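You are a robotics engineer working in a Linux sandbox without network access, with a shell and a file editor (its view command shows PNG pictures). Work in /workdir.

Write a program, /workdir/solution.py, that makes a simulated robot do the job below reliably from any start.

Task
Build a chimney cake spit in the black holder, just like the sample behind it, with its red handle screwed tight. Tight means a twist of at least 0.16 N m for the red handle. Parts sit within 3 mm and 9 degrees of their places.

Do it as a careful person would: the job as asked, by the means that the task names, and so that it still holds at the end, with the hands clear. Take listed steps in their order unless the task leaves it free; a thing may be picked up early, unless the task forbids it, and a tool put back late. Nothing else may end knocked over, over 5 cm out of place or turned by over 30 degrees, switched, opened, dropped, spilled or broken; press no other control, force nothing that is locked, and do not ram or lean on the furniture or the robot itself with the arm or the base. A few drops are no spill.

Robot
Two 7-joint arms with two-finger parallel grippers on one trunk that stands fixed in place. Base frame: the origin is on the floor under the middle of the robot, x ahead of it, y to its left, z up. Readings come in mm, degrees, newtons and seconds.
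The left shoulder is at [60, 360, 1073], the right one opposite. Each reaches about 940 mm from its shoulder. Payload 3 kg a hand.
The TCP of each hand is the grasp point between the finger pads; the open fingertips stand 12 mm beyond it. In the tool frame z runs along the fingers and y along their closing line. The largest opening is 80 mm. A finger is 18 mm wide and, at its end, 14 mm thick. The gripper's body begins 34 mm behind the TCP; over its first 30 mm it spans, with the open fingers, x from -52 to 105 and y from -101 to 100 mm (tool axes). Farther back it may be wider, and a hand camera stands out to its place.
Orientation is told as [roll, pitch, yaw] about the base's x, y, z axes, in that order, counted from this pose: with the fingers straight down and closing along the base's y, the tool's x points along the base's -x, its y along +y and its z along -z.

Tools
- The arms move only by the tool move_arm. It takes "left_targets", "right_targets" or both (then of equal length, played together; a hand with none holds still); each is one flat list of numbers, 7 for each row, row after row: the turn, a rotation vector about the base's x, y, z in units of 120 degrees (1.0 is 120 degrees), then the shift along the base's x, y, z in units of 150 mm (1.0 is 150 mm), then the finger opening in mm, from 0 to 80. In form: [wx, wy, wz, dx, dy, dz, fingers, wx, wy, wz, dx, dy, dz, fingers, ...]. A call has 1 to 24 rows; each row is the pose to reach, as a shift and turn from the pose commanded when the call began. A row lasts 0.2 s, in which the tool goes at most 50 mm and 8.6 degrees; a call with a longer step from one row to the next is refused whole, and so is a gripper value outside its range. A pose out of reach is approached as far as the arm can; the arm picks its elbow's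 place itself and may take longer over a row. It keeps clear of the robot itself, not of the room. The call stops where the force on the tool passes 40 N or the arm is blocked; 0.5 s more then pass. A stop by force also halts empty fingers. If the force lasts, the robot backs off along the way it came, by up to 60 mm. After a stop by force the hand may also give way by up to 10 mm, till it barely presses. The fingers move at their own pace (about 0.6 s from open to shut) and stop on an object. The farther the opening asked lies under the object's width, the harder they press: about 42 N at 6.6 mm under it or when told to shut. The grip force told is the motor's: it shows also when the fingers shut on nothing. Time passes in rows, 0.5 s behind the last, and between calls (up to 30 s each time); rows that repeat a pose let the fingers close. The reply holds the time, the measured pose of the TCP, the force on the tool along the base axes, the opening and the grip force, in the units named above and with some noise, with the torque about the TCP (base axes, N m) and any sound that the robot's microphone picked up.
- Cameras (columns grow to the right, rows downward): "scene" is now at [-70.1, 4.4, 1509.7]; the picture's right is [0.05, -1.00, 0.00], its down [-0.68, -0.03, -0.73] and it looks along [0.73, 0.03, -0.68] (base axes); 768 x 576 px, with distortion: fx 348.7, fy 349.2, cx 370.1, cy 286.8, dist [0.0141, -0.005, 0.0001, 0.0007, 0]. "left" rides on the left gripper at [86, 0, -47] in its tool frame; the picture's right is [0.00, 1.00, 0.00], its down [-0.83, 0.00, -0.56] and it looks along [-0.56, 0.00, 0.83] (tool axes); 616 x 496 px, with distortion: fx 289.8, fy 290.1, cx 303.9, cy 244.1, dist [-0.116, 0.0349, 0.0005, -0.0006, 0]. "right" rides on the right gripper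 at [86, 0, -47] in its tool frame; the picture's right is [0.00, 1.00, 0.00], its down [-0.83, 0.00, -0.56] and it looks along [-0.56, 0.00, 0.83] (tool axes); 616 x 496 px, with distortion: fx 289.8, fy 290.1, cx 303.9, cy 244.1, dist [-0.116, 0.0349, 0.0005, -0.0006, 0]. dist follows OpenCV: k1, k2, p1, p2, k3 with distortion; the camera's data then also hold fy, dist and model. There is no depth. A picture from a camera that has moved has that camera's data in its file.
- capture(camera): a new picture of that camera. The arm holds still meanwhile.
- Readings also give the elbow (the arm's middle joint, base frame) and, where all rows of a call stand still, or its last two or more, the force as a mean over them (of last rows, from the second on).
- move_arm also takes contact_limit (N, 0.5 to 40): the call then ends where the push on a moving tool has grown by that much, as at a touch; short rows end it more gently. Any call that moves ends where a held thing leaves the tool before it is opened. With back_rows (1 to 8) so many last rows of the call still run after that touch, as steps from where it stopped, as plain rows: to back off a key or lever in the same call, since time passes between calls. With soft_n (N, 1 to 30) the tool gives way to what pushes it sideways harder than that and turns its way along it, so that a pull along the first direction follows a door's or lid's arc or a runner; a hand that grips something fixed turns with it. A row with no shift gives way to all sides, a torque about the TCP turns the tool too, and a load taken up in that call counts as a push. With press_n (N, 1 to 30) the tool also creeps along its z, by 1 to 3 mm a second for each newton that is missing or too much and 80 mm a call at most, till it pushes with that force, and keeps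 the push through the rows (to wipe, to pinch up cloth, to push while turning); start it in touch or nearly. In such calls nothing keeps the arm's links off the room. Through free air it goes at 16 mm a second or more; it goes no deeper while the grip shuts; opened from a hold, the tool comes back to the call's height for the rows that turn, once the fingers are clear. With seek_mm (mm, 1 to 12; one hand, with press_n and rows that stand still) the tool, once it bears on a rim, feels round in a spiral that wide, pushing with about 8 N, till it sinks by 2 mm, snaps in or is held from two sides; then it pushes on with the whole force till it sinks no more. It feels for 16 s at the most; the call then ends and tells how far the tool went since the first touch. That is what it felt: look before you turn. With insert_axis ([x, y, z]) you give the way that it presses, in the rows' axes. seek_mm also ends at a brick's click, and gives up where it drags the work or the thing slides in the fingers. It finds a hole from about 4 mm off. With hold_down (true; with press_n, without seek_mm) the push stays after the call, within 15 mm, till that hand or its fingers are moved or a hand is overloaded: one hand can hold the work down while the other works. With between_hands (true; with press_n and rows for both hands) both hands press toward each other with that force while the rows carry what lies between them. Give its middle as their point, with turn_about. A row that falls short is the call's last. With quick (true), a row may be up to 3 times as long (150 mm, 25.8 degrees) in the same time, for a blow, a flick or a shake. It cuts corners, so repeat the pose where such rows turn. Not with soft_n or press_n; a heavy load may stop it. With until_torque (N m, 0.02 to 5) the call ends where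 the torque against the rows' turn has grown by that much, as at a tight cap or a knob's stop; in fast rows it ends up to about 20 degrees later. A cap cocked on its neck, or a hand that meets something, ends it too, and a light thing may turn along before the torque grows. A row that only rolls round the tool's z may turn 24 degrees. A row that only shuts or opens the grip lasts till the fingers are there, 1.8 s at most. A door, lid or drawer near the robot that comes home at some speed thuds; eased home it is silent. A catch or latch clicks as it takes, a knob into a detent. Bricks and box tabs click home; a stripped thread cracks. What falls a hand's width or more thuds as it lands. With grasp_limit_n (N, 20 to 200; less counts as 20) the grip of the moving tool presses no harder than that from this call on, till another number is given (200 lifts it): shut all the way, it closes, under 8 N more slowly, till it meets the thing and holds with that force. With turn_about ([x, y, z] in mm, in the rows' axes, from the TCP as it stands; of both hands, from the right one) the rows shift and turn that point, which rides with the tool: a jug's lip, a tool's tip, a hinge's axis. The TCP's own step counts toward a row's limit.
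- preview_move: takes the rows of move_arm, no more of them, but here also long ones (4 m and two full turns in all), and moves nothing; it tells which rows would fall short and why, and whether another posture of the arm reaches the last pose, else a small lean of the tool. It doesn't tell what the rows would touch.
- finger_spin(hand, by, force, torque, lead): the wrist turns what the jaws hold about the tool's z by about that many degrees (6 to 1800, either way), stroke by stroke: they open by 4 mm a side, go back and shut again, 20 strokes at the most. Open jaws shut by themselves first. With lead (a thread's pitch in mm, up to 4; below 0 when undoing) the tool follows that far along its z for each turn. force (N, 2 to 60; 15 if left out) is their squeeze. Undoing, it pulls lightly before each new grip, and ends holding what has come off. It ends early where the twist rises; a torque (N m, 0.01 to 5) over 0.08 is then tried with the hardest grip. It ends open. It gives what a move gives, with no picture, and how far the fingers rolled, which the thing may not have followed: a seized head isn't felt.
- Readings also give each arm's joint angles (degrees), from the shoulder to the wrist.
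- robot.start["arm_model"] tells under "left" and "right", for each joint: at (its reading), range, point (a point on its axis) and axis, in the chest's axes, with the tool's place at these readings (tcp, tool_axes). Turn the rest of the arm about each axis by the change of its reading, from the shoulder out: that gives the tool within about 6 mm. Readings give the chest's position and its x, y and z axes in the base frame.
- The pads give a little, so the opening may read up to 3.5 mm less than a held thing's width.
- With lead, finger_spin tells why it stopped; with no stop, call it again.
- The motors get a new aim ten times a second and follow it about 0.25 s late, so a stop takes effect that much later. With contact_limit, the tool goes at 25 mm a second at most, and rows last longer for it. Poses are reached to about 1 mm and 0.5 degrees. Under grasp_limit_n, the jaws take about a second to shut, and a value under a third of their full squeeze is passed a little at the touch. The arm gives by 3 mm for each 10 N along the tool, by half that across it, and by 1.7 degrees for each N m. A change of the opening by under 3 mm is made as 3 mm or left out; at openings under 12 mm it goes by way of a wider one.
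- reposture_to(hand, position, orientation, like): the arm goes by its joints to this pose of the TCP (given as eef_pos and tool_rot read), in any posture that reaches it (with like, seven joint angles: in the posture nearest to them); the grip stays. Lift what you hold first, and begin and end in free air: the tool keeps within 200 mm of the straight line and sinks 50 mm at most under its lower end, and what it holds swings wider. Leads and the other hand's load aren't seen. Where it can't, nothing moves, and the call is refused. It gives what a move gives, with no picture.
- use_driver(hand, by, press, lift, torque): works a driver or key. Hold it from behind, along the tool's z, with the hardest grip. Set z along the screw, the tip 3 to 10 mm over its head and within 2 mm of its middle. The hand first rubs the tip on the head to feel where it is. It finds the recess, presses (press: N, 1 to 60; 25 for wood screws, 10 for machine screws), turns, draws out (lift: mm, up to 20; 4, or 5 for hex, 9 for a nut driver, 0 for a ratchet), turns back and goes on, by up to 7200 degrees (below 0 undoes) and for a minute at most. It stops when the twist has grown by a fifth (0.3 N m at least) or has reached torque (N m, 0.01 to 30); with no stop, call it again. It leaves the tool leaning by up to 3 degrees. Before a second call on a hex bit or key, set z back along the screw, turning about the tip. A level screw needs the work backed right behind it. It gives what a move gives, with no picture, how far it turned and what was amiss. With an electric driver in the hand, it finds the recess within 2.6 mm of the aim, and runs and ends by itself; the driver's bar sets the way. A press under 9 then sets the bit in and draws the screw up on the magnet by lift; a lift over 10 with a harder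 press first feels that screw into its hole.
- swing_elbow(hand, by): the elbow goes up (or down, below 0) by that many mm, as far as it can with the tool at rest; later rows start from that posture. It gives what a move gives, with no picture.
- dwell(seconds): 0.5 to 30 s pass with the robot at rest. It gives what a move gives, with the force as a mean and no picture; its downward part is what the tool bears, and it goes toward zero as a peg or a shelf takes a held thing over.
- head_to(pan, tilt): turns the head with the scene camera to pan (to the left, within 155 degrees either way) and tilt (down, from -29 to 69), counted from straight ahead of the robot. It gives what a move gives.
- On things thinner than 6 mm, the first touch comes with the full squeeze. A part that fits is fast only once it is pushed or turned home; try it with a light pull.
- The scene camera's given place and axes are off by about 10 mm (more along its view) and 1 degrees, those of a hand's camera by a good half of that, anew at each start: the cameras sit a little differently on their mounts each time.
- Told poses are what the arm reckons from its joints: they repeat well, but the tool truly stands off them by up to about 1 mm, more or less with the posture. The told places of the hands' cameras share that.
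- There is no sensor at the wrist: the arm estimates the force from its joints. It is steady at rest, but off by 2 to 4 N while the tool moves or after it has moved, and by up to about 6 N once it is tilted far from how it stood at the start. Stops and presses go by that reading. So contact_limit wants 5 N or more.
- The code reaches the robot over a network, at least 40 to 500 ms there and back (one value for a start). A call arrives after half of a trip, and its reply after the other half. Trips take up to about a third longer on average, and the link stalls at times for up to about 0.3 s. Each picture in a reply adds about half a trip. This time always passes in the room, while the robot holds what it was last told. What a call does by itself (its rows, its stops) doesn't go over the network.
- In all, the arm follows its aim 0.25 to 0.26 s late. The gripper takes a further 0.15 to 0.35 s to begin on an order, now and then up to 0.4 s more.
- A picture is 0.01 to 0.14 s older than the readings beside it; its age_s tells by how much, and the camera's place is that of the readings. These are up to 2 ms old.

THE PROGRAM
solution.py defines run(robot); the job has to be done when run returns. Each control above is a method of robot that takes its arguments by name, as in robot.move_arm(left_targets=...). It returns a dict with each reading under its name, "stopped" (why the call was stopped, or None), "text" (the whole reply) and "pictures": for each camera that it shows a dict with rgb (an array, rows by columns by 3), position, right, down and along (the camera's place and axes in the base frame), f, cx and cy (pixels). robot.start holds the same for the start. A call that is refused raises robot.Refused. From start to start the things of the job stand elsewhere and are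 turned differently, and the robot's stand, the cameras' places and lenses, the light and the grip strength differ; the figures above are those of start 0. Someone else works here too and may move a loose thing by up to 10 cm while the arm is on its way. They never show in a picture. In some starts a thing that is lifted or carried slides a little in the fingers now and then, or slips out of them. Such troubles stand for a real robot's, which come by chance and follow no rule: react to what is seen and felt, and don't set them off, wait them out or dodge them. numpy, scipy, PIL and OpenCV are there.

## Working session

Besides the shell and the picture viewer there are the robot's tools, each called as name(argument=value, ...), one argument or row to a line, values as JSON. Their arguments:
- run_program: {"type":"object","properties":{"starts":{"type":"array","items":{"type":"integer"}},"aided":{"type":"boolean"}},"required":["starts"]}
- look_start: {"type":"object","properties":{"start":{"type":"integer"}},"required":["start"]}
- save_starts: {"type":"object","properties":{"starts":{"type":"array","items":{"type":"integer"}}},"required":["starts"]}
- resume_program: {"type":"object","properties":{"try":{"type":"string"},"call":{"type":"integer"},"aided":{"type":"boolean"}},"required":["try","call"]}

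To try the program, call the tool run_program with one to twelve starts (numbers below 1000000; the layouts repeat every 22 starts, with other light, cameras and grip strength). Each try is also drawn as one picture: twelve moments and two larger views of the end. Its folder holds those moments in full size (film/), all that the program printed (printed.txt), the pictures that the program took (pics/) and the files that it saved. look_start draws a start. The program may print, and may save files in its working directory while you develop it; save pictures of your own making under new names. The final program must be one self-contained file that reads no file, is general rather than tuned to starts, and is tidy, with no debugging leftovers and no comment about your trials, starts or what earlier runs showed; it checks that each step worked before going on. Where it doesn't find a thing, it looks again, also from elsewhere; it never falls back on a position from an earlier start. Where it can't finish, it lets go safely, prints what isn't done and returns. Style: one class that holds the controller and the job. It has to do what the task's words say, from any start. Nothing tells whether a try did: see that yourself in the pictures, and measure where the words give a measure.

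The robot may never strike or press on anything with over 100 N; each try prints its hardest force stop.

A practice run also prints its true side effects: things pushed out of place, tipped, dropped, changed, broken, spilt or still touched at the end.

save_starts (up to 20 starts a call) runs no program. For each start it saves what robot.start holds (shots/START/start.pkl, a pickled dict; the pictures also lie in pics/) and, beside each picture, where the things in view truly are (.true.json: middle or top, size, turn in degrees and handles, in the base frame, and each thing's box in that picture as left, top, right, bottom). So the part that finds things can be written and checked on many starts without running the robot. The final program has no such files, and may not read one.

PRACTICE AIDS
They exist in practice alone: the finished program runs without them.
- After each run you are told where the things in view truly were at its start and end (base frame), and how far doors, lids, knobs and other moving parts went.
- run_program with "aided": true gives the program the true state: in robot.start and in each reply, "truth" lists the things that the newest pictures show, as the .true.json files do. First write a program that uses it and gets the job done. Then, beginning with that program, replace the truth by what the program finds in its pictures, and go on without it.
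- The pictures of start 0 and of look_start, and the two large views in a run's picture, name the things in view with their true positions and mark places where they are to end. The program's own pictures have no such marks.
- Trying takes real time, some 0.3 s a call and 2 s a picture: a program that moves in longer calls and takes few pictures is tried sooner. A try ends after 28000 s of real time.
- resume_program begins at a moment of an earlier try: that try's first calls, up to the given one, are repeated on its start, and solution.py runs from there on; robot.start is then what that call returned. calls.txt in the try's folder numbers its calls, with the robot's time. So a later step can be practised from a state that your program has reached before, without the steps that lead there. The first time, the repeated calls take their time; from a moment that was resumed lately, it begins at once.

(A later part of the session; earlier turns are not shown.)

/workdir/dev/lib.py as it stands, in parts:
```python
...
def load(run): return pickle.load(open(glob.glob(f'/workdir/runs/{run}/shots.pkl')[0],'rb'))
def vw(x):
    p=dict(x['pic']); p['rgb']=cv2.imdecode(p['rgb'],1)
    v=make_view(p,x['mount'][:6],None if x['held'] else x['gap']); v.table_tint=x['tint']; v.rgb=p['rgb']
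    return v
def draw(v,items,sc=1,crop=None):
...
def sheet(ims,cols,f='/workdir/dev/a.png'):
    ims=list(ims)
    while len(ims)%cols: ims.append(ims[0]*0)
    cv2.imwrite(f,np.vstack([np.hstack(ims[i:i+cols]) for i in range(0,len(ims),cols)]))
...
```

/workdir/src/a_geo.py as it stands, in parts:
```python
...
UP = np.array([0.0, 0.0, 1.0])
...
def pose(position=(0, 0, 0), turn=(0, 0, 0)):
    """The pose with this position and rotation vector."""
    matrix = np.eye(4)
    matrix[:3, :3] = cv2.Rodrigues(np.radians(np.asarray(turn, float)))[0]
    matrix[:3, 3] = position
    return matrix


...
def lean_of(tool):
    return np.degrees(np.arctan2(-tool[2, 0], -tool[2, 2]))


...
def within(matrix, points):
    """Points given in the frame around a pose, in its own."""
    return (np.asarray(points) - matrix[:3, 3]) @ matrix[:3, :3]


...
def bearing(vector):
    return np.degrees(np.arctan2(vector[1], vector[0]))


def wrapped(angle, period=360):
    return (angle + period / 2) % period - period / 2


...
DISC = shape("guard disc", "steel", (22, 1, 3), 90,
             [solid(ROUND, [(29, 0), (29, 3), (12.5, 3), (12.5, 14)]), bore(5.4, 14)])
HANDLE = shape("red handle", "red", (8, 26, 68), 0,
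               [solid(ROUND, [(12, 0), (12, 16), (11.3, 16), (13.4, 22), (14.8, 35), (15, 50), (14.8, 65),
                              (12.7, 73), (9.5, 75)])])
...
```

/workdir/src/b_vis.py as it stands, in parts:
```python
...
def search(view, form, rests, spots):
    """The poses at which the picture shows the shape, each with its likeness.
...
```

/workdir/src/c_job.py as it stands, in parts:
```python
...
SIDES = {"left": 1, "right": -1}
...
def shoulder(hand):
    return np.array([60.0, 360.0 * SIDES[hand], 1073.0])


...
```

run_program(
  starts=[27,24,41,33,43,44,45,46,47,48],
  aided=true,
)

```text
start 27: the program ran to its end; ended at 672 s after 295 calls; force stops 0; side effects: none; picture: runs/031_start27/film.png
truly, at the start (base frame, mm): square spindle middle [815.0, -220.0, 852.0], turned -76.0 degrees; brass cog middle [732.0, 130.0, 749.0], turned -78.0 degrees; wooden roller middle [844.0, 138.0, 771.0], turned -44.0 degrees; guard disc middle [614.0, -84.0, 747.0], turned -67.0 degrees; wooden roller middle [850.0, 280.0, 771.0], turned -117.0 degrees; guard disc middle [713.0, 259.0, 747.0], turned -108.0 degrees; red handle middle [717.0, -199.0, 777.0], turned -74.0 degrees; spindle block middle [815.0, -220.0, 755.0], turned -76.0 degrees
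truly, at the end (base frame, mm): square spindle middle [770.0, 0.0, 856.0], turned 0.0 degrees; brass cog middle [770.0, -1.0, 788.0], turned -93.0 degrees; wooden roller middle [771.0, 0.0, 904.0], turned 0.0 degrees; guard disc middle [771.0, 0.0, 942.0], turned -90.0 degrees; wooden roller middle [771.0, -1.0, 828.0], turned -90.0 degrees; guard disc middle [771.0, -1.0, 866.0], turned -90.0 degrees; red handle middle [770.0, 0.0, 987.0], turned -50.0 degrees
224.7 ERROR the held thing left the tool in install:wooden roller pick>take
250.6 ERROR the held thing left the tool in install:wooden roller pick>take
396.2 slid 0.18 0.61 0.64 slide [11.8 -0. 20.2] [-0. 2.1 -0. ] wood at [768.1 0.9 998.8] err [-0.8 0.8 24.7] yaw -1 tilt 2/0 NOM [-0.3 0.8 48.1] yaw -1 tilt 0/0
440.1 heard: thud
440.1 ERROR the held thing left the tool in install:guard disc put_on>engage>travel
524.1 slid 0.50 0.64 0.69 slide [-1.9 -0. -2.2] [-0. 3.6 -0.1] red at [ 767.9 -1.8 1004. ] err [-0.1 -0.7 3.4] yaw 0 tilt 4/0 NOM [-0.1 -0.7 0.6] yaw 0 tilt 0/0
clock 671.9 feels 34

start 24: the program ran to its end; ended at 586 s after 282 calls; force stops 0; side effects: none; picture: runs/031_start24/film.png
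truly, at the start (base frame, mm): square spindle middle [914.0, -185.0, 852.0], turned -113.0 degrees; brass cog middle [671.0, 90.0, 749.0], turned -62.0 degrees; wooden roller middle [809.0, 108.0, 771.0], turned -56.0 degrees; guard disc middle [721.0, -208.0, 747.0], turned -49.0 degrees; wooden roller middle [792.0, 209.0, 771.0], turned -85.0 degrees; guard disc middle [601.0, 205.0, 747.0], turned -98.0 degrees; red handle middle [603.0, -166.0, 777.0], turned -120.0 degrees; spindle block middle [914.0, -185.0, 755.0], turned -113.0 degrees
truly, at the end (base frame, mm): square spindle middle [770.0, 0.0, 856.0], turned -91.0 degrees; brass cog middle [771.0, 0.0, 788.0], turned -90.0 degrees; wooden roller middle [771.0, 0.0, 904.0], turned -1.0 degrees; guard disc middle [770.0, 0.0, 942.0], turned -87.0 degrees; wooden roller middle [771.0, 0.0, 828.0], turned -90.0 degrees; guard disc middle [771.0, -1.0, 866.0], turned -91.0 degrees; red handle middle [770.0, 0.0, 987.0], turned -110.0 degrees
157.2 take failed brass cog [56.2 -9.4 0. ] yaw -3 tilt 0/0
198.9 the right wrist leant on something, up to 12 N
200.1 the right wrist leant on something, up to 15 N
201.9 the right wrist leant on something, up to 7 N
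320.6 ERROR the held thing left the tool in install:wooden roller pick>take
441.9 slid 0.54 0.65 0.67 slide [ 0.2 0. -2.3] [0. 3. 0.] red at [ 766. -1.1 1001.1] err [-0.1 -0.2 2.6] yaw 0 tilt 3/0 NOM [1.4 0.6 0.5] yaw 0 tilt 0/0
clock 585.8 feels 34

start 41: the program ran to its end; ended at 657 s after 271 calls; force stops 0; side effects: none; picture: runs/031_start41/film.png
truly, at the start (base frame, mm): square spindle middle [845.0, -171.0, 852.0], turned -80.0 degrees; brass cog middle [682.0, 73.0, 749.0], turned -59.0 degrees; wooden roller middle [829.0, 115.0, 771.0], turned -88.0 degrees; guard disc middle [683.0, -63.0, 747.0], turned -50.0 degrees; wooden roller middle [831.0, 208.0, 771.0], turned -155.0 degrees; guard disc middle [688.0, 238.0, 747.0], turned -110.0 degrees; red handle middle [864.0, -306.0, 777.0], turned -81.0 degrees
truly, at the end (base frame, mm): square spindle middle [770.0, 0.0, 856.0], turned -92.0 degrees; brass cog middle [770.0, 0.0, 788.0], turned -92.0 degrees; wooden roller middle [770.0, 0.0, 904.0], turned -92.0 degrees; guard disc middle [770.0, 0.0, 942.0], turned -89.0 degrees; wooden roller middle [770.0, 0.0, 828.0], turned -92.0 degrees; guard disc middle [770.0, 0.0, 866.0], turned -92.0 degrees; red handle middle [770.0, 0.0, 987.0], turned -77.0 degrees
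108.8 slid 0.51 0.77 0.76 slide [19. 0. 12.2] [ 0. -0. 0.] squa at [ 843.1 -171.4 800.6] err [-1.8 -0.1 22.1] yaw 0 tilt 0/0 NOM [-1.3 -0. 44.7] yaw 0 tilt 0/0
297.7 ERROR the held thing left the tool in install:guard disc put_on>engage>travel
clock 656.4 feels 33

start 33: the program ran to its end; ended at 521 s after 251 calls; force stops 0; side effects: none; picture: runs/031_start33/film.png
truly, at the start (base frame, mm): square spindle middle [807.0, -161.0, 852.0], turned -77.0 degrees; brass cog middle [647.0, 171.0, 749.0], turned -99.0 degrees; wooden roller middle [822.0, 186.0, 771.0], turned -85.0 degrees; guard disc middle [648.0, -33.0, 747.0], turned -28.0 degrees; wooden roller middle [943.0, 232.0, 771.0], turned -105.0 degrees; guard disc middle [723.0, 221.0, 747.0], turned -92.0 degrees; red handle middle [611.0, -165.0, 777.0], turned -63.0 degrees
truly, at the end (base frame, mm): brass cog middle [770.0, 0.0, 788.0], turned -93.0 degrees; wooden roller middle [770.0, 0.0, 828.0], turned -92.0 degrees; guard disc middle [770.0, 0.0, 942.0], turned -3.0 degrees; wooden roller middle [770.0, 0.0, 904.0], turned -92.0 degrees; guard disc middle [770.0, 0.0, 866.0], turned -93.0 degrees; red handle middle [770.0, 0.0, 987.0], turned -47.0 degrees

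clock 521.3 feels 32

start 43: the program ran to its end; ended at 537 s after 277 calls; force stops 0; side effects: none; picture: runs/031_start43/film.png
truly, at the start (base frame, mm): square spindle middle [913.0, -141.0, 852.0], turned -88.0 degrees; brass cog middle [831.0, 78.0, 749.0], turned -45.0 degrees; wooden roller middle [713.0, 114.0, 771.0], turned -92.0 degrees; guard disc middle [638.0, -48.0, 747.0], turned -63.0 degrees; wooden roller middle [817.0, 212.0, 771.0], turned -112.0 degrees; guard disc middle [728.0, 270.0, 747.0], turned -90.0 degrees; red handle middle [736.0, -159.0, 777.0], turned -129.0 degrees
truly, at the end (base frame, mm): square spindle middle [770.0, 0.0, 856.0], turned -91.0 degrees; brass cog middle [770.0, 0.0, 788.0], turned -1.0 degrees; wooden roller middle [769.0, 1.0, 828.0], turned -93.0 degrees; guard disc middle [770.0, 0.0, 942.0], turned -87.0 degrees; wooden roller middle [770.0, 0.0, 904.0], turned 89.0 degrees; guard disc middle [770.0, 0.0, 866.0], turned -94.0 degrees; red handle middle [770.0, 0.0, 987.0], turned -124.0 degrees
88.4 slid 0.42 0.76 0.76 slide [44.5 0. 30.1] [ 0. -0. 0.] squa at [ 911.9 -140.1 798.9] err [-0.9 0.6 53.4] yaw -0 tilt 0/0 NOM [ -0.7 0.5 107.2] yaw -0 tilt 0/0
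293.1 heard: thud
293.1 ERROR the held thing left the tool in install:wooden roller put_on>engage>travel
328.9 slid 0.47 0.66 0.81 slide [ 2.6 -0. -6.5] [-0.1 -5.8 -0.1] wood at [ 768.6 0.9 1001.6] err [-1.1 0.4 0.4] yaw -3 tilt 6/174 NOM [ 3.1 -2. -2.9] yaw -3 tilt 0/174
clock 536.9 feels 35

start 44: the program ran to its end; ended at 537 s after 258 calls; force stops 0; side effects: none; picture: runs/031_start44/film.png
truly, at the start (base frame, mm): square spindle middle [877.0, -105.0, 852.0], turned -75.0 degrees; brass cog middle [677.0, 128.0, 749.0], turned -91.0 degrees; wooden roller middle [776.0, 144.0, 771.0], turned -106.0 degrees; guard disc middle [723.0, -177.0, 747.0], turned -41.0 degrees; wooden roller middle [803.0, 226.0, 771.0], turned -124.0 degrees; guard disc middle [708.0, 265.0, 747.0], turned -126.0 degrees; red handle middle [645.0, -254.0, 777.0], turned -97.0 degrees
truly, at the end (base frame, mm): square spindle middle [770.0, 0.0, 856.0], turned -91.0 degrees; brass cog middle [771.0, 0.0, 788.0], turned -91.0 degrees; wooden roller middle [771.0, 0.0, 904.0], turned -91.0 degrees; guard disc middle [770.0, 0.0, 942.0], turned 2.0 degrees; wooden roller middle [770.0, 0.0, 828.0], turned -90.0 degrees; guard disc middle [771.0, -1.0, 866.0], turned -91.0 degrees; red handle middle [770.0, 0.0, 987.0], turned -74.0 degrees
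348.5 ERROR the held thing left the tool in install:guard disc pick>take
clock 537.3 feels 34

start 45: the program ran to its end; ended at 645 s after 297 calls; force stops 0; side effects: none; picture: runs/031_start45/film.png
truly, at the start (base frame, mm): square spindle middle [825.0, -134.0, 852.0], turned -124.0 degrees; brass cog middle [674.0, 93.0, 749.0], turned -74.0 degrees; wooden roller middle [801.0, 110.0, 771.0], turned -109.0 degrees; guard disc middle [643.0, -44.0, 747.0], turned -83.0 degrees; wooden roller middle [801.0, 296.0, 771.0], turned -134.0 degrees; guard disc middle [662.0, 292.0, 747.0], turned -101.0 degrees; red handle middle [734.0, -215.0, 777.0], turned -76.0 degrees; sample spit middle [951.0, 229.0, 886.0], turned -72.0 degrees
truly, at the end (base frame, mm): square spindle middle [770.0, 0.0, 856.0], turned -91.0 degrees; brass cog middle [770.0, 0.0, 788.0], turned -1.0 degrees; wooden roller middle [770.0, -1.0, 828.0], turned -91.0 degrees; guard disc middle [770.0, -1.0, 866.0], turned -90.0 degrees; wooden roller middle [770.0, 0.0, 904.0], turned 179.0 degrees; guard disc middle [770.0, 0.0, 942.0], turned -91.0 degrees; red handle middle [770.0, 0.0, 987.0], turned -78.0 degrees
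166.5 slid 0.20 0.52 0.53 slide [1.4 0. 1.8] [-0.2 -0. -0.5] bras at [770.8 -1.2 999.4] err [-0.2 -1.1 3.4] yaw -1 tilt 0/1 NOM [ 0.1 -0.6 5.5] yaw -1 tilt 0/1
223.7 heard: thud
223.7 ERROR the held thing left the tool in install:wooden roller put_on>engage>travel
311.6 ERROR the held thing left the tool in install:guard disc pick>take
344.5 slid 0.04 0.59 0.60 slide [ 3.5 -0. 4.8] [-0. 0. -0.] guar at [ 769. 1.6 1000.2] err [-0. 0.6 7.2] yaw -2 tilt 0/0 NOM [ 1.4 -0.3 12.9] yaw -2 tilt 0/0
372.5 fallen plan_rescue left cost 9.9 [839.5 303.9 765.5] y-36 l32 turn 0
397.0 fallen plan left cost 8.1 [619. 111.1 765.5] y-96 l34 turn 0
clock 645.2 feels 38

start 46: the program ran to its end; ended at 525 s after 256 calls; force stops 0; side effects: none; picture: runs/031_start46/film.png
truly, at the start (base frame, mm): square spindle middle [914.0, -185.0, 852.0], turned -113.0 degrees; brass cog middle [671.0, 90.0, 749.0], turned -62.0 degrees; wooden roller middle [809.0, 108.0, 771.0], turned -56.0 degrees; guard disc middle [721.0, -208.0, 747.0], turned -49.0 degrees; wooden roller middle [792.0, 209.0, 771.0], turned -85.0 degrees; guard disc middle [601.0, 205.0, 747.0], turned -98.0 degrees; red handle middle [603.0, -166.0, 777.0], turned -120.0 degrees; sample spit middle [952.0, 241.0, 886.0], turned -118.0 degrees; spindle block middle [914.0, -185.0, 755.0], turned -113.0 degrees
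truly, at the end (base frame, mm): square spindle middle [770.0, 0.0, 856.0], turned -91.0 degrees; brass cog middle [770.0, 0.0, 788.0], turned -96.0 degrees; wooden roller middle [770.0, -1.0, 904.0], turned -4.0 degrees; guard disc middle [770.0, -1.0, 942.0], turned 2.0 degrees; wooden roller middle [771.0, 0.0, 828.0], turned -92.0 degrees; guard disc middle [771.0, -1.0, 866.0], turned -92.0 degrees; red handle middle [770.0, 0.0, 987.0], turned -100.0 degrees
396.3 slid 0.56 0.67 0.67 slide [ 0.8 0. -2.8] [-0. 0. -0.] red at [ 768.4 -2. 1001.4] err [-0.8 -1. 2.9] yaw 0 tilt 0/0 NOM [ 0.9 -0. 0.7] yaw 0 tilt 0/0
clock 524.6 feels 32

start 47: the program ran to its end; ended at 580 s after 293 calls; force stops 0; side effects: none; picture: runs/031_start47/film.png
truly, at the start (base frame, mm): square spindle middle [895.0, -130.0, 852.0], turned -119.0 degrees; brass cog middle [633.0, 85.0, 749.0], turned -99.0 degrees; wooden roller middle [823.0, 136.0, 771.0], turned -43.0 degrees; guard disc middle [755.0, -139.0, 747.0], turned -87.0 degrees; wooden roller middle [851.0, 234.0, 771.0], turned -150.0 degrees; guard disc middle [651.0, 227.0, 747.0], turned -81.0 degrees; red handle middle [718.0, -276.0, 777.0], turned -101.0 degrees; sample spit middle [1013.0, 140.0, 886.0], turned -84.0 degrees
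truly, at the end (base frame, mm): square spindle middle [770.0, 0.0, 856.0], turned -91.0 degrees; brass cog middle [770.0, 0.0, 788.0], turned -91.0 degrees; wooden roller middle [770.0, 0.0, 828.0], turned 0.0 degrees; guard disc middle [770.0, 0.0, 942.0], turned 176.0 degrees; wooden roller middle [770.0, -1.0, 904.0], turned 180.0 degrees; guard disc middle [770.0, -1.0, 866.0], turned -90.0 degrees; red handle middle [770.0, 0.0, 987.0], turned 102.0 degrees
201.4 take failed wooden roller [ 7.4 -93.8 -0.2] yaw 6 tilt 0/0
417.4 ERROR the guard disc does not pass the taper in install:guard disc put_on>pass_taper
417.4 let go high guard disc 15
445.8 slid 0.61 0.70 0.71 slide [ 0.7 0. -2.6] [0. 0. 0.] red at [ 768.4 -0.5 1001. ] err [-1.7 -0.5 2.5] yaw 0 tilt 0/0 NOM [-0.2 0.3 0.4] yaw 0 tilt 0/0
453.9 off [-0.4 -0.2 6.2] [ 0.1 -0.3 -0.1] [23.6, 37.0, 3.9, 82.8, -1.4, 35.3, -3.0] [292.2, -252.0, 1275.8] [-0.4, -0.4, 9.8]
455.5 off [-0.6 -0.3 6.3] [ 0.1 -0.3 -0.1] [23.6, 36.9, 3.9, 82.8, -1.4, 35.3, -2.9] [292.2, -252.0, 1275.8] [0.5, 0.1, 1.5]
clock 580.3 feels 41

start 48: the program ran to its end; ended at 610 s after 260 calls; force stops 0; side effects: none; picture: runs/031_start48/film.png
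truly, at the start (base frame, mm): square spindle middle [847.0, -123.0, 852.0], turned -85.0 degrees; brass cog middle [716.0, 65.0, 749.0], turned -73.0 degrees; wooden roller middle [782.0, 175.0, 771.0], turned -50.0 degrees; guard disc middle [678.0, -30.0, 747.0], turned -45.0 degrees; wooden roller middle [755.0, 276.0, 771.0], turned -148.0 degrees; guard disc middle [671.0, 165.0, 747.0], turned -107.0 degrees; red handle middle [619.0, -247.0, 777.0], turned -74.0 degrees; spindle block middle [847.0, -123.0, 755.0], turned -85.0 degrees
truly, at the end (base frame, mm): square spindle middle [770.0, -1.0, 856.0], turned -91.0 degrees; brass cog middle [770.0, 0.0, 788.0], turned -91.0 degrees; wooden roller middle [770.0, -1.0, 904.0], turned -92.0 degrees; guard disc middle [770.0, -1.0, 942.0], turned -88.0 degrees; wooden roller middle [769.0, -1.0, 828.0], turned -91.0 degrees; guard disc middle [770.0, -1.0, 866.0], turned -92.0 degrees; red handle middle [770.0, -1.0, 987.0], turned -49.0 degrees

clock 609.5 feels 32
```

```bash
cd /workdir && cat > dev/lg.sh <<'E'
#!/bin/sh
awk "\$1>=$2 && \$1<=$3" /workdir/runs/$1/log.txt | grep -v "take left\|take right\|close_look\|grasp left\|grasp right\|-> feel 0.00\|sense_grip\|-> install" | sed 's/the force on the tool changed by as much as was asked; the commanded pose now lies on th*e*//; s/stop stopped in//; s/   */ /g' | cut -c1-${4:-170}
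E
chmod +x dev/lg.sh; dev/lg.sh 031_start24 170 204; echo; dev/lg.sh 031_start47 385 460 130| grep -v "stock\|travel"
```

```text
 170.9 -> grasp True
 173.0 -> took brass cog 
 173.0 put_on right 30.00
 173.0 engage right 215.00 2.00
 173.0 travel right [ 769.9 0.1 1024.8] y30 l20
 177.1 pic 27 [19 38 10 76 -7 46 0]
 177.1 -> 0.44 0.46 0.46 slide [0. 0. 0.] [0. 0. 0.] bras at [ 770.2 -0.1 1000. ] err [ 0.2 -0.1 0. ] yaw 0 tilt 0/0 NOM [ 0.2 -0.1 0. ] yaw 0 tilt 0/0
 179.4 feel right [769.9 0.1 992.8] y30 l20
 182.8 feel right [769.9 0.1 983.8] y30 l20
 185.2 -> in brass cog [0. 0. 0.]
 185.2 pass_taper right 30.00 [0. 0. 0.]
 185.2 feel right [769.9 0.1 942.6] y30 l20
 188.7 guide_down right 30.00
 191.9 feel right [764.6 -3. 803.5] y30 l57
 198.9 !! the right wrist leant on something, up to 12 N
 198.9 release right
 200.1 !! the right wrist leant on something, up to 15 N
 201.9 !! the right wrist leant on something, up to 7 N
 201.9 install right brass cog 30.00 1
 201.9 survey right right
 201.9 travel right [ 610. -160. 1060.] y0 l8

 385.7 feel right [770. 0.1 954.3] y50 l22
 387.0 row 3 (right hand): [769.5 -0.3 965.7] y49 l22 [0.5, 0.6, 1.9] [-0.1, -0.06, -0.42]
 387.0 -> feel 11.44
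 390.4 feel right [770. 0.1 954.3] y10 l22
 391.9 row 4 (right hand): [769.6 0.6 969.5] y10 l22 [-0.3, -0.4, 1.7] [0.24, -0.04, -0.13]
 391.9 -> feel 15.24
 395.9 feel right [770. 0.1 954.3] y60 l22
 397.7 row 6 (right hand): [770.1 0.2 968.5] y60 l22 [-0.8, 0.1, 2.0] [-0.08, 0.1, -0.06]
 397.7 -> feel 14.24
 402.1 feel right [770. 0.1 954.3] y-0 l22
 403.7 row 5 (right hand): [770.1 0.5 969.5] y0 l22 [0.9, -0.9, 1.7] [0.26, 0.11, -0.06]
 403.7 -> feel 15.24
 408.7 feel right [770. 0. 954.3] y70 l22
 410.4 row 5 (right hand): [770.2 0. 968.9] y70 l22 [0.3, -0.5, 2.0] [0.1, 0.08, 0.14]
 410.4 -> feel 14.64
 415.8 feel right [770. 0.2 954.3] y-10 l22
 417.4 row 5 (right hand): [769.9 0.6 969.5] y-10 l22 [0.3, 0.2, 0.5] [0.04, -0.01, -0.01]
 417.4 -> feel 15.24
 417.4 !! ERROR the guard disc does not pass the taper in install:guard disc put_on>pass_taper
 417.4 let_go_safely right
 417.4 !! let go high guard disc 15
 417.4 release right
 420.2 install right guard disc 186.00 1
 420.2 survey right right
 422.3 pic 42 [ 40 4 -20 118 -2 51 22]
 425.9 lift_over right guard disc 186.00
 427.7 pic 43 [ 25 23 2 101 -1 31 1]
 427.7 -> seat guard disc 9.35 0.56 1.0
 427.7 install right red handle 201.00 0
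 427.7 pick right red handle 201.00
 427.7 plan right red handle 201.00
 427.7 -> right cost 5.5 [ 718. -276.3 788.8] y10 l25 turn 20
 430.8 pic 44 [ 7 22 1 126 7 7 -9]
 430.8 -> red at [ 718.8 -275.4 739.8] err [0.8 0.6 0.3] yaw 0 tilt 0/0
 433.3 feel right [ 718.8 -275.4 788.8] y10 l25
 437.1 -> grasp True
 439.1 -> took red handle 
 439.1 put_on right 201.00
 439.1 engage right 215.00 3.00
 443.6 pic 45 [24 34 4 81 -1 40 -3]
 445.8 !! slid 0.61 0.70 0.71 slide [ 0.7 0. -2.6] [0. 0. 0.] red at [ 768.4 -0.5 1001. ] err [-1.7 -0.5 2.5] yaw 0 tilt 0/0 NOM [
 446.8 feel right [ 771.5 1. 1013.9] y30 l25
 450.1 feel right [ 771.5 1. 1004.9] y30 l25
 452.4 -> in red handle [0. 0. 0.]
 452.4 feel right [ 771.5 1. 1000.9] y30 l25
 453.9 !! off [-0.4 -0.2 6.2] [ 0.1 -0.3 -0.1] [23.6, 37.0, 3.9, 82.8, -1.4, 35.3, -3.0] [292.2, -252.0, 1275.8] [-0.4, -0.4, 9.8]
 453.9 release right
 455.5 !! off [-0.6 -0.3 6.3] [ 0.1 -0.3 -0.1] [23.6, 36.9, 3.9, 82.8, -1.4, 35.3, -2.9] [292.2, -252.0, 1275.8] [0.5, 0.1, 1.5]
 457.1 install right red handle 201.00 1
 457.1 survey right right
 459.1 pic 46 [ 23 3 -3 118 -4 51 23]
 459.1 lift_over right red handle 201.00
```

```bash
cd /workdir && dev/lg.sh 031_start47 356 386 190| grep -v "stock\|travel"; dev/lg.sh 031_start47 459 600 | grep "seat\|screw"; grep -c "stroke right" runs/031_start47/log.txt; grep -h "leant" runs/*/log.txt | wc -l; python3 - <<'E'
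exec(open('dev/lib.py').read())
S=load('031_start47'); ims=[]
for i in (40,41,43):
    x=S[i]; v=vw(x); t=max((t for t in x['truth'] if t['name']==DISC.name),key=lambda t:t['centre'][2]*(1 if i>40 else -1))
    print(i,x['tag'][-1],t)
    ims.append(draw(v,[(DISC,pose(np.array(t['centre'])-7*UP,t['yaw']*UP))],2,440))
x=load('031_start46'); i=[k for k,s in enumerate(x) if s['held'] and s['held'][0]==HANDLE.name][0]; x=x[i]
ims.append(draw(vw(x),[(HANDLE,x['tool']@x['held'][1])],2,440))
sheet(ims,4)
E
```

```text
 356.8 -> grasp True
 358.8 -> took guard disc 
 358.8 put_on right 186.00
 358.8 engage right 215.00 2.00
 363.4 pic 41 [31 38 -6 77 6 45 -6]
 365.9 -> 0.33 0.49 0.60 slide [0.7 0. 1.3] [0. 2. 0.] guar at [768.8 -0.3 998.4] err [-1. -0.1 2.4] yaw 2 tilt 2/2 NOM [-0.5 0.2 3.8] yaw 2 tilt 0/2
 366.7 feel right [770. 0.1 986.3] y30 l22
 370.0 feel right [770. 0.1 977.3] y30 l22
 372.5 -> in guard disc [0. 0. 0.]
 372.5 pass_taper right 186.00 [0. 0. 0.]
 372.5 feel right [770. 0.1 954.3] y30 l22
 375.0 row 8 (right hand): [769.7 0.5 960.3] y30 l22 [2.0, 0.0, 2.3] [0.07, 0.14, 0.03]
 375.0 -> feel 6.04
 376.9 feel right [770. 0.1 954.3] y40 l22
 378.6 row 4 (right hand): [770. 0.2 960.1] y40 l23 [-0.1, -0.1, 2.2] [0.1, -0.02, -0.14]
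 378.6 -> feel 5.84
 381.0 feel right [770. 0.1 954.3] y20 l22
 382.6 row 4 (right hand): [769.4 0.4 960.1] y20 l23 [1.4, -0.6, 2.4] [0.0, 0.06, 0.03]
 382.6 -> feel 5.84
 385.7 feel right [770. 0.1 954.3] y50 l22
 461.7 -> seat red handle 9.83 0.61 1.0
 461.7 screw right 0
 577.0 -> seat red handle 0.40 0.68 1.0
 577.0 -> screw True
11
3
40 close_look:guard disc {'name': 'guard disc', 'centre': [755.0, -139.0, 747.0], 'size': [58.0, 58.0, 14.0], 'yaw': -87.0, 'tilt': 0, 'foot_top_z': [740.0, 754.0]}
41 sense_grip: {'name': 'guard disc', 'centre': [770.0, 0.0, 1003.0], 'size': [58.0, 58.0, 14.0], 'yaw': -92.0, 'tilt': 2, 'foot_top_z': [995.0, 1011.0]}
43 lift_over:guard disc,186.00 {'name': 'guard disc', 'centre': [770.0, 0.0, 952.0], 'size': [58.0, 58.0, 14.0], 'yaw': -136.0, 'tilt': 1, 'foot_top_z': [944.0, 959.0]}
```

View /workdir/dev/a.png

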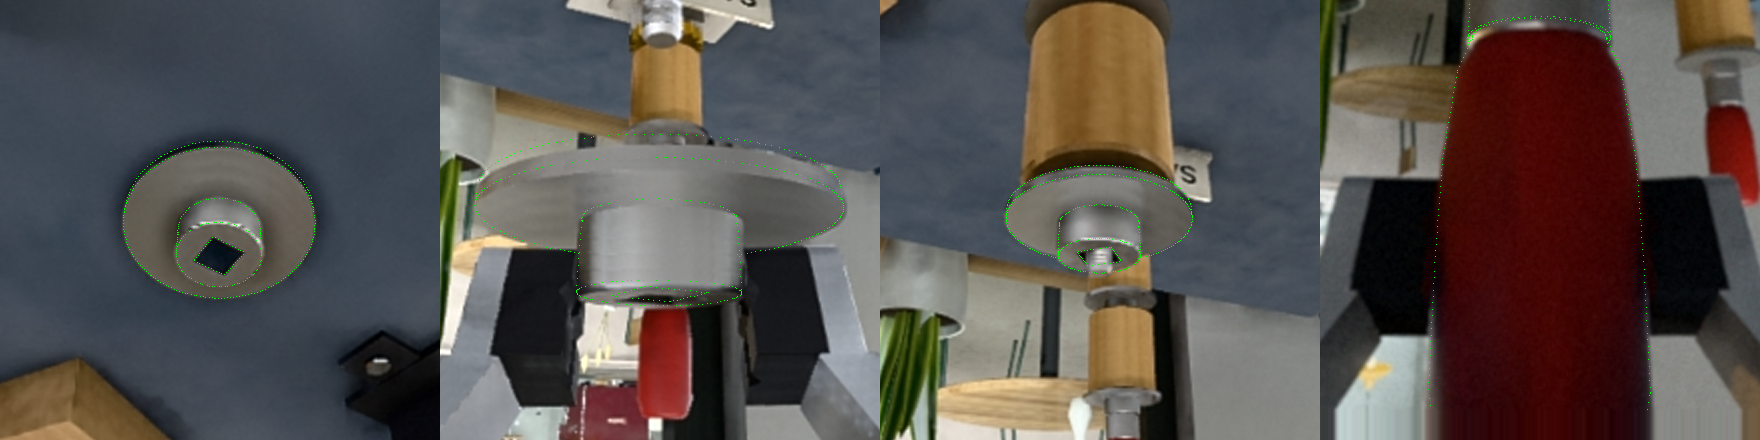

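```bash
cd /workdir && python3 - <<'E'
exec(open('dev/lib.py').read())
import os,re
R=[]
for run in sorted(os.listdir('runs')):
    if run<'028' or not os.path.exists(f'runs/{run}/shots.pkl'): continue
    S=load(run)
    for l in open(f'runs/{run}/log.txt'):
        m=re.search(r'pic (\d+) \[(.*)\]',l)
        if m:
            x=S[int(m[1])]; j=np.array(m[2].split(),float); h=x['hand']
            a=bearing(within(x['tool'],shoulder(h)))
            R.append((abs(lean_of(x['tool'])),wrapped(SIDES[h]*j[6]-a),wrapped(-SIDES[h]*j[6]-a)))
R=np.array(R); k=1 if abs(R[:,1]).mean()<abs(R[:,2]).mean() else 2
print(k)
for lo,hi in ((0,5),(5,15),(15,26),(26,36),(36,50),(50,70)):
    d=R[(R[:,0]>=lo)&(R[:,0]<hi),k]; print(lo,hi,len(d),np.percentile(abs(d),[50,90,100]).round())
st=pickle.load(open('shots/0/start.pkl','rb'))
for h in SIDES: print(h,[(np.round(j['point']),np.round(j['axis'],1)) for j in st['arm_model'][h]['joints'][4:]] if 'joints' in st['arm_model'][h] else str(st['arm_model'][h])[:600])
im=cv2.imread('start0/pics/000_scene.png'); cv2.imwrite('dev/a.png',im[60:330])
E
ls runs/031_start24/film
```

```text
1
0 5 138 [ 3.  8. 11.]
5 15 288 [ 3.  4. 22.]
15 26 386 [ 6. 14. 28.]
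26 36 117 [ 9. 21. 73.]
36 50 60 [17. 24. 34.]
50 70 116 [ 35.  55. 172.]
left {'at': [15.31, -13.62, 7.08, 136.32, 1.96, 57.21, 21.09], 'range': [[-164.0, 164.0], [-99.0, 99.0], [-164.0, 164.0], [6.0, 174.0], [-164.0, 164.0], [-33.0, 179.0], [-209.0, 119.0]], 'point': [[60.0, 360.0, 0.0], [60.0, 360.0, 0.0], [-11.8, 379.7, 307.1], [62.3, 348.8, 326.4], [404.0, 213.7, 187.8], [404.0, 213.7, 187.8], [486.1, 182.0, 80.8]], 'axis': [[0.0, 0.0, -1.0], [0.2641, 0.9645, 0.0], [0.2271, -0.0622, -0.9719], [0.3777, 0.9255, 0.029], [-0.7842, 0.3031, 0.5415], [0.3606, 0.9327, 0.0003], [-0.0002, -0.0002, 1.0]], 'slides': [False, False, False, False, False, False, False], 'tcp': [486
right {'at': [6.02, -14.2, 7.85, 144.23, 2.51, 49.85, 12.03], 'range': [[-164.0, 164.0], [-99.0, 99.0], [-164.0, 164.0], [6.0, 174.0], [-164.0, 164.0], [-33.0, 179.0], [-209.0, 119.0]], 'point': [[60.0, -360.0, 0.0], [60.0, -360.0, 0.0], [-17.1, -368.1, 306.3], [60.5, -348.6, 326.4], [398.9, -272.9, 142.0], [398.9, -272.9, 142.0], [485.0, -254.6, 35.0]], 'axis': [[0.0, 0.0, 1.0], [-0.105, 0.9945, 0.0], [-0.244, -0.0258, 0.9694], [-0.2356, 0.9713, -0.0335], [0.7479, 0.1592, -0.6444], [-0.2081, 0.9781, 0.0001], [0.0004, 0.0002, -1.0]], 'slides': [False, False, False, False, False, False, False], 'tcp'
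00_0s.png
01_31s.png
02_57s.png
03_87s.png
04_121s.png
05_157s.png
06_199s.png
07_247s.png
08_309s.png
09_387s.png
10_481s.png
11_586s.png
```

View /workdir/dev/a.png

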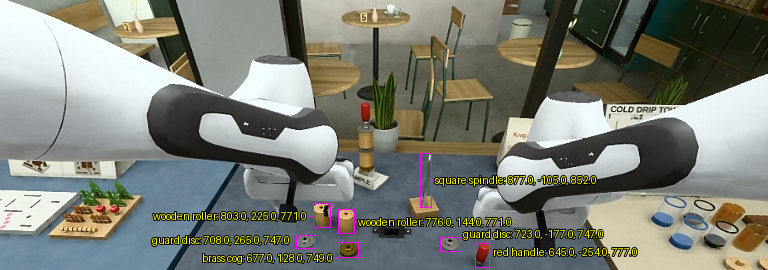

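```bash
cd /workdir && python3 -c "
import cv2
im=cv2.imread('runs/031_start24/film/06_199s.png'); print(im.shape); cv2.imwrite('dev/a.png',cv2.resize(im[170:370,300:600],None,fx=2.5,fy=2.5,interpolation=cv2.INTER_CUBIC))"
```

```text
(400, 640, 3)
```

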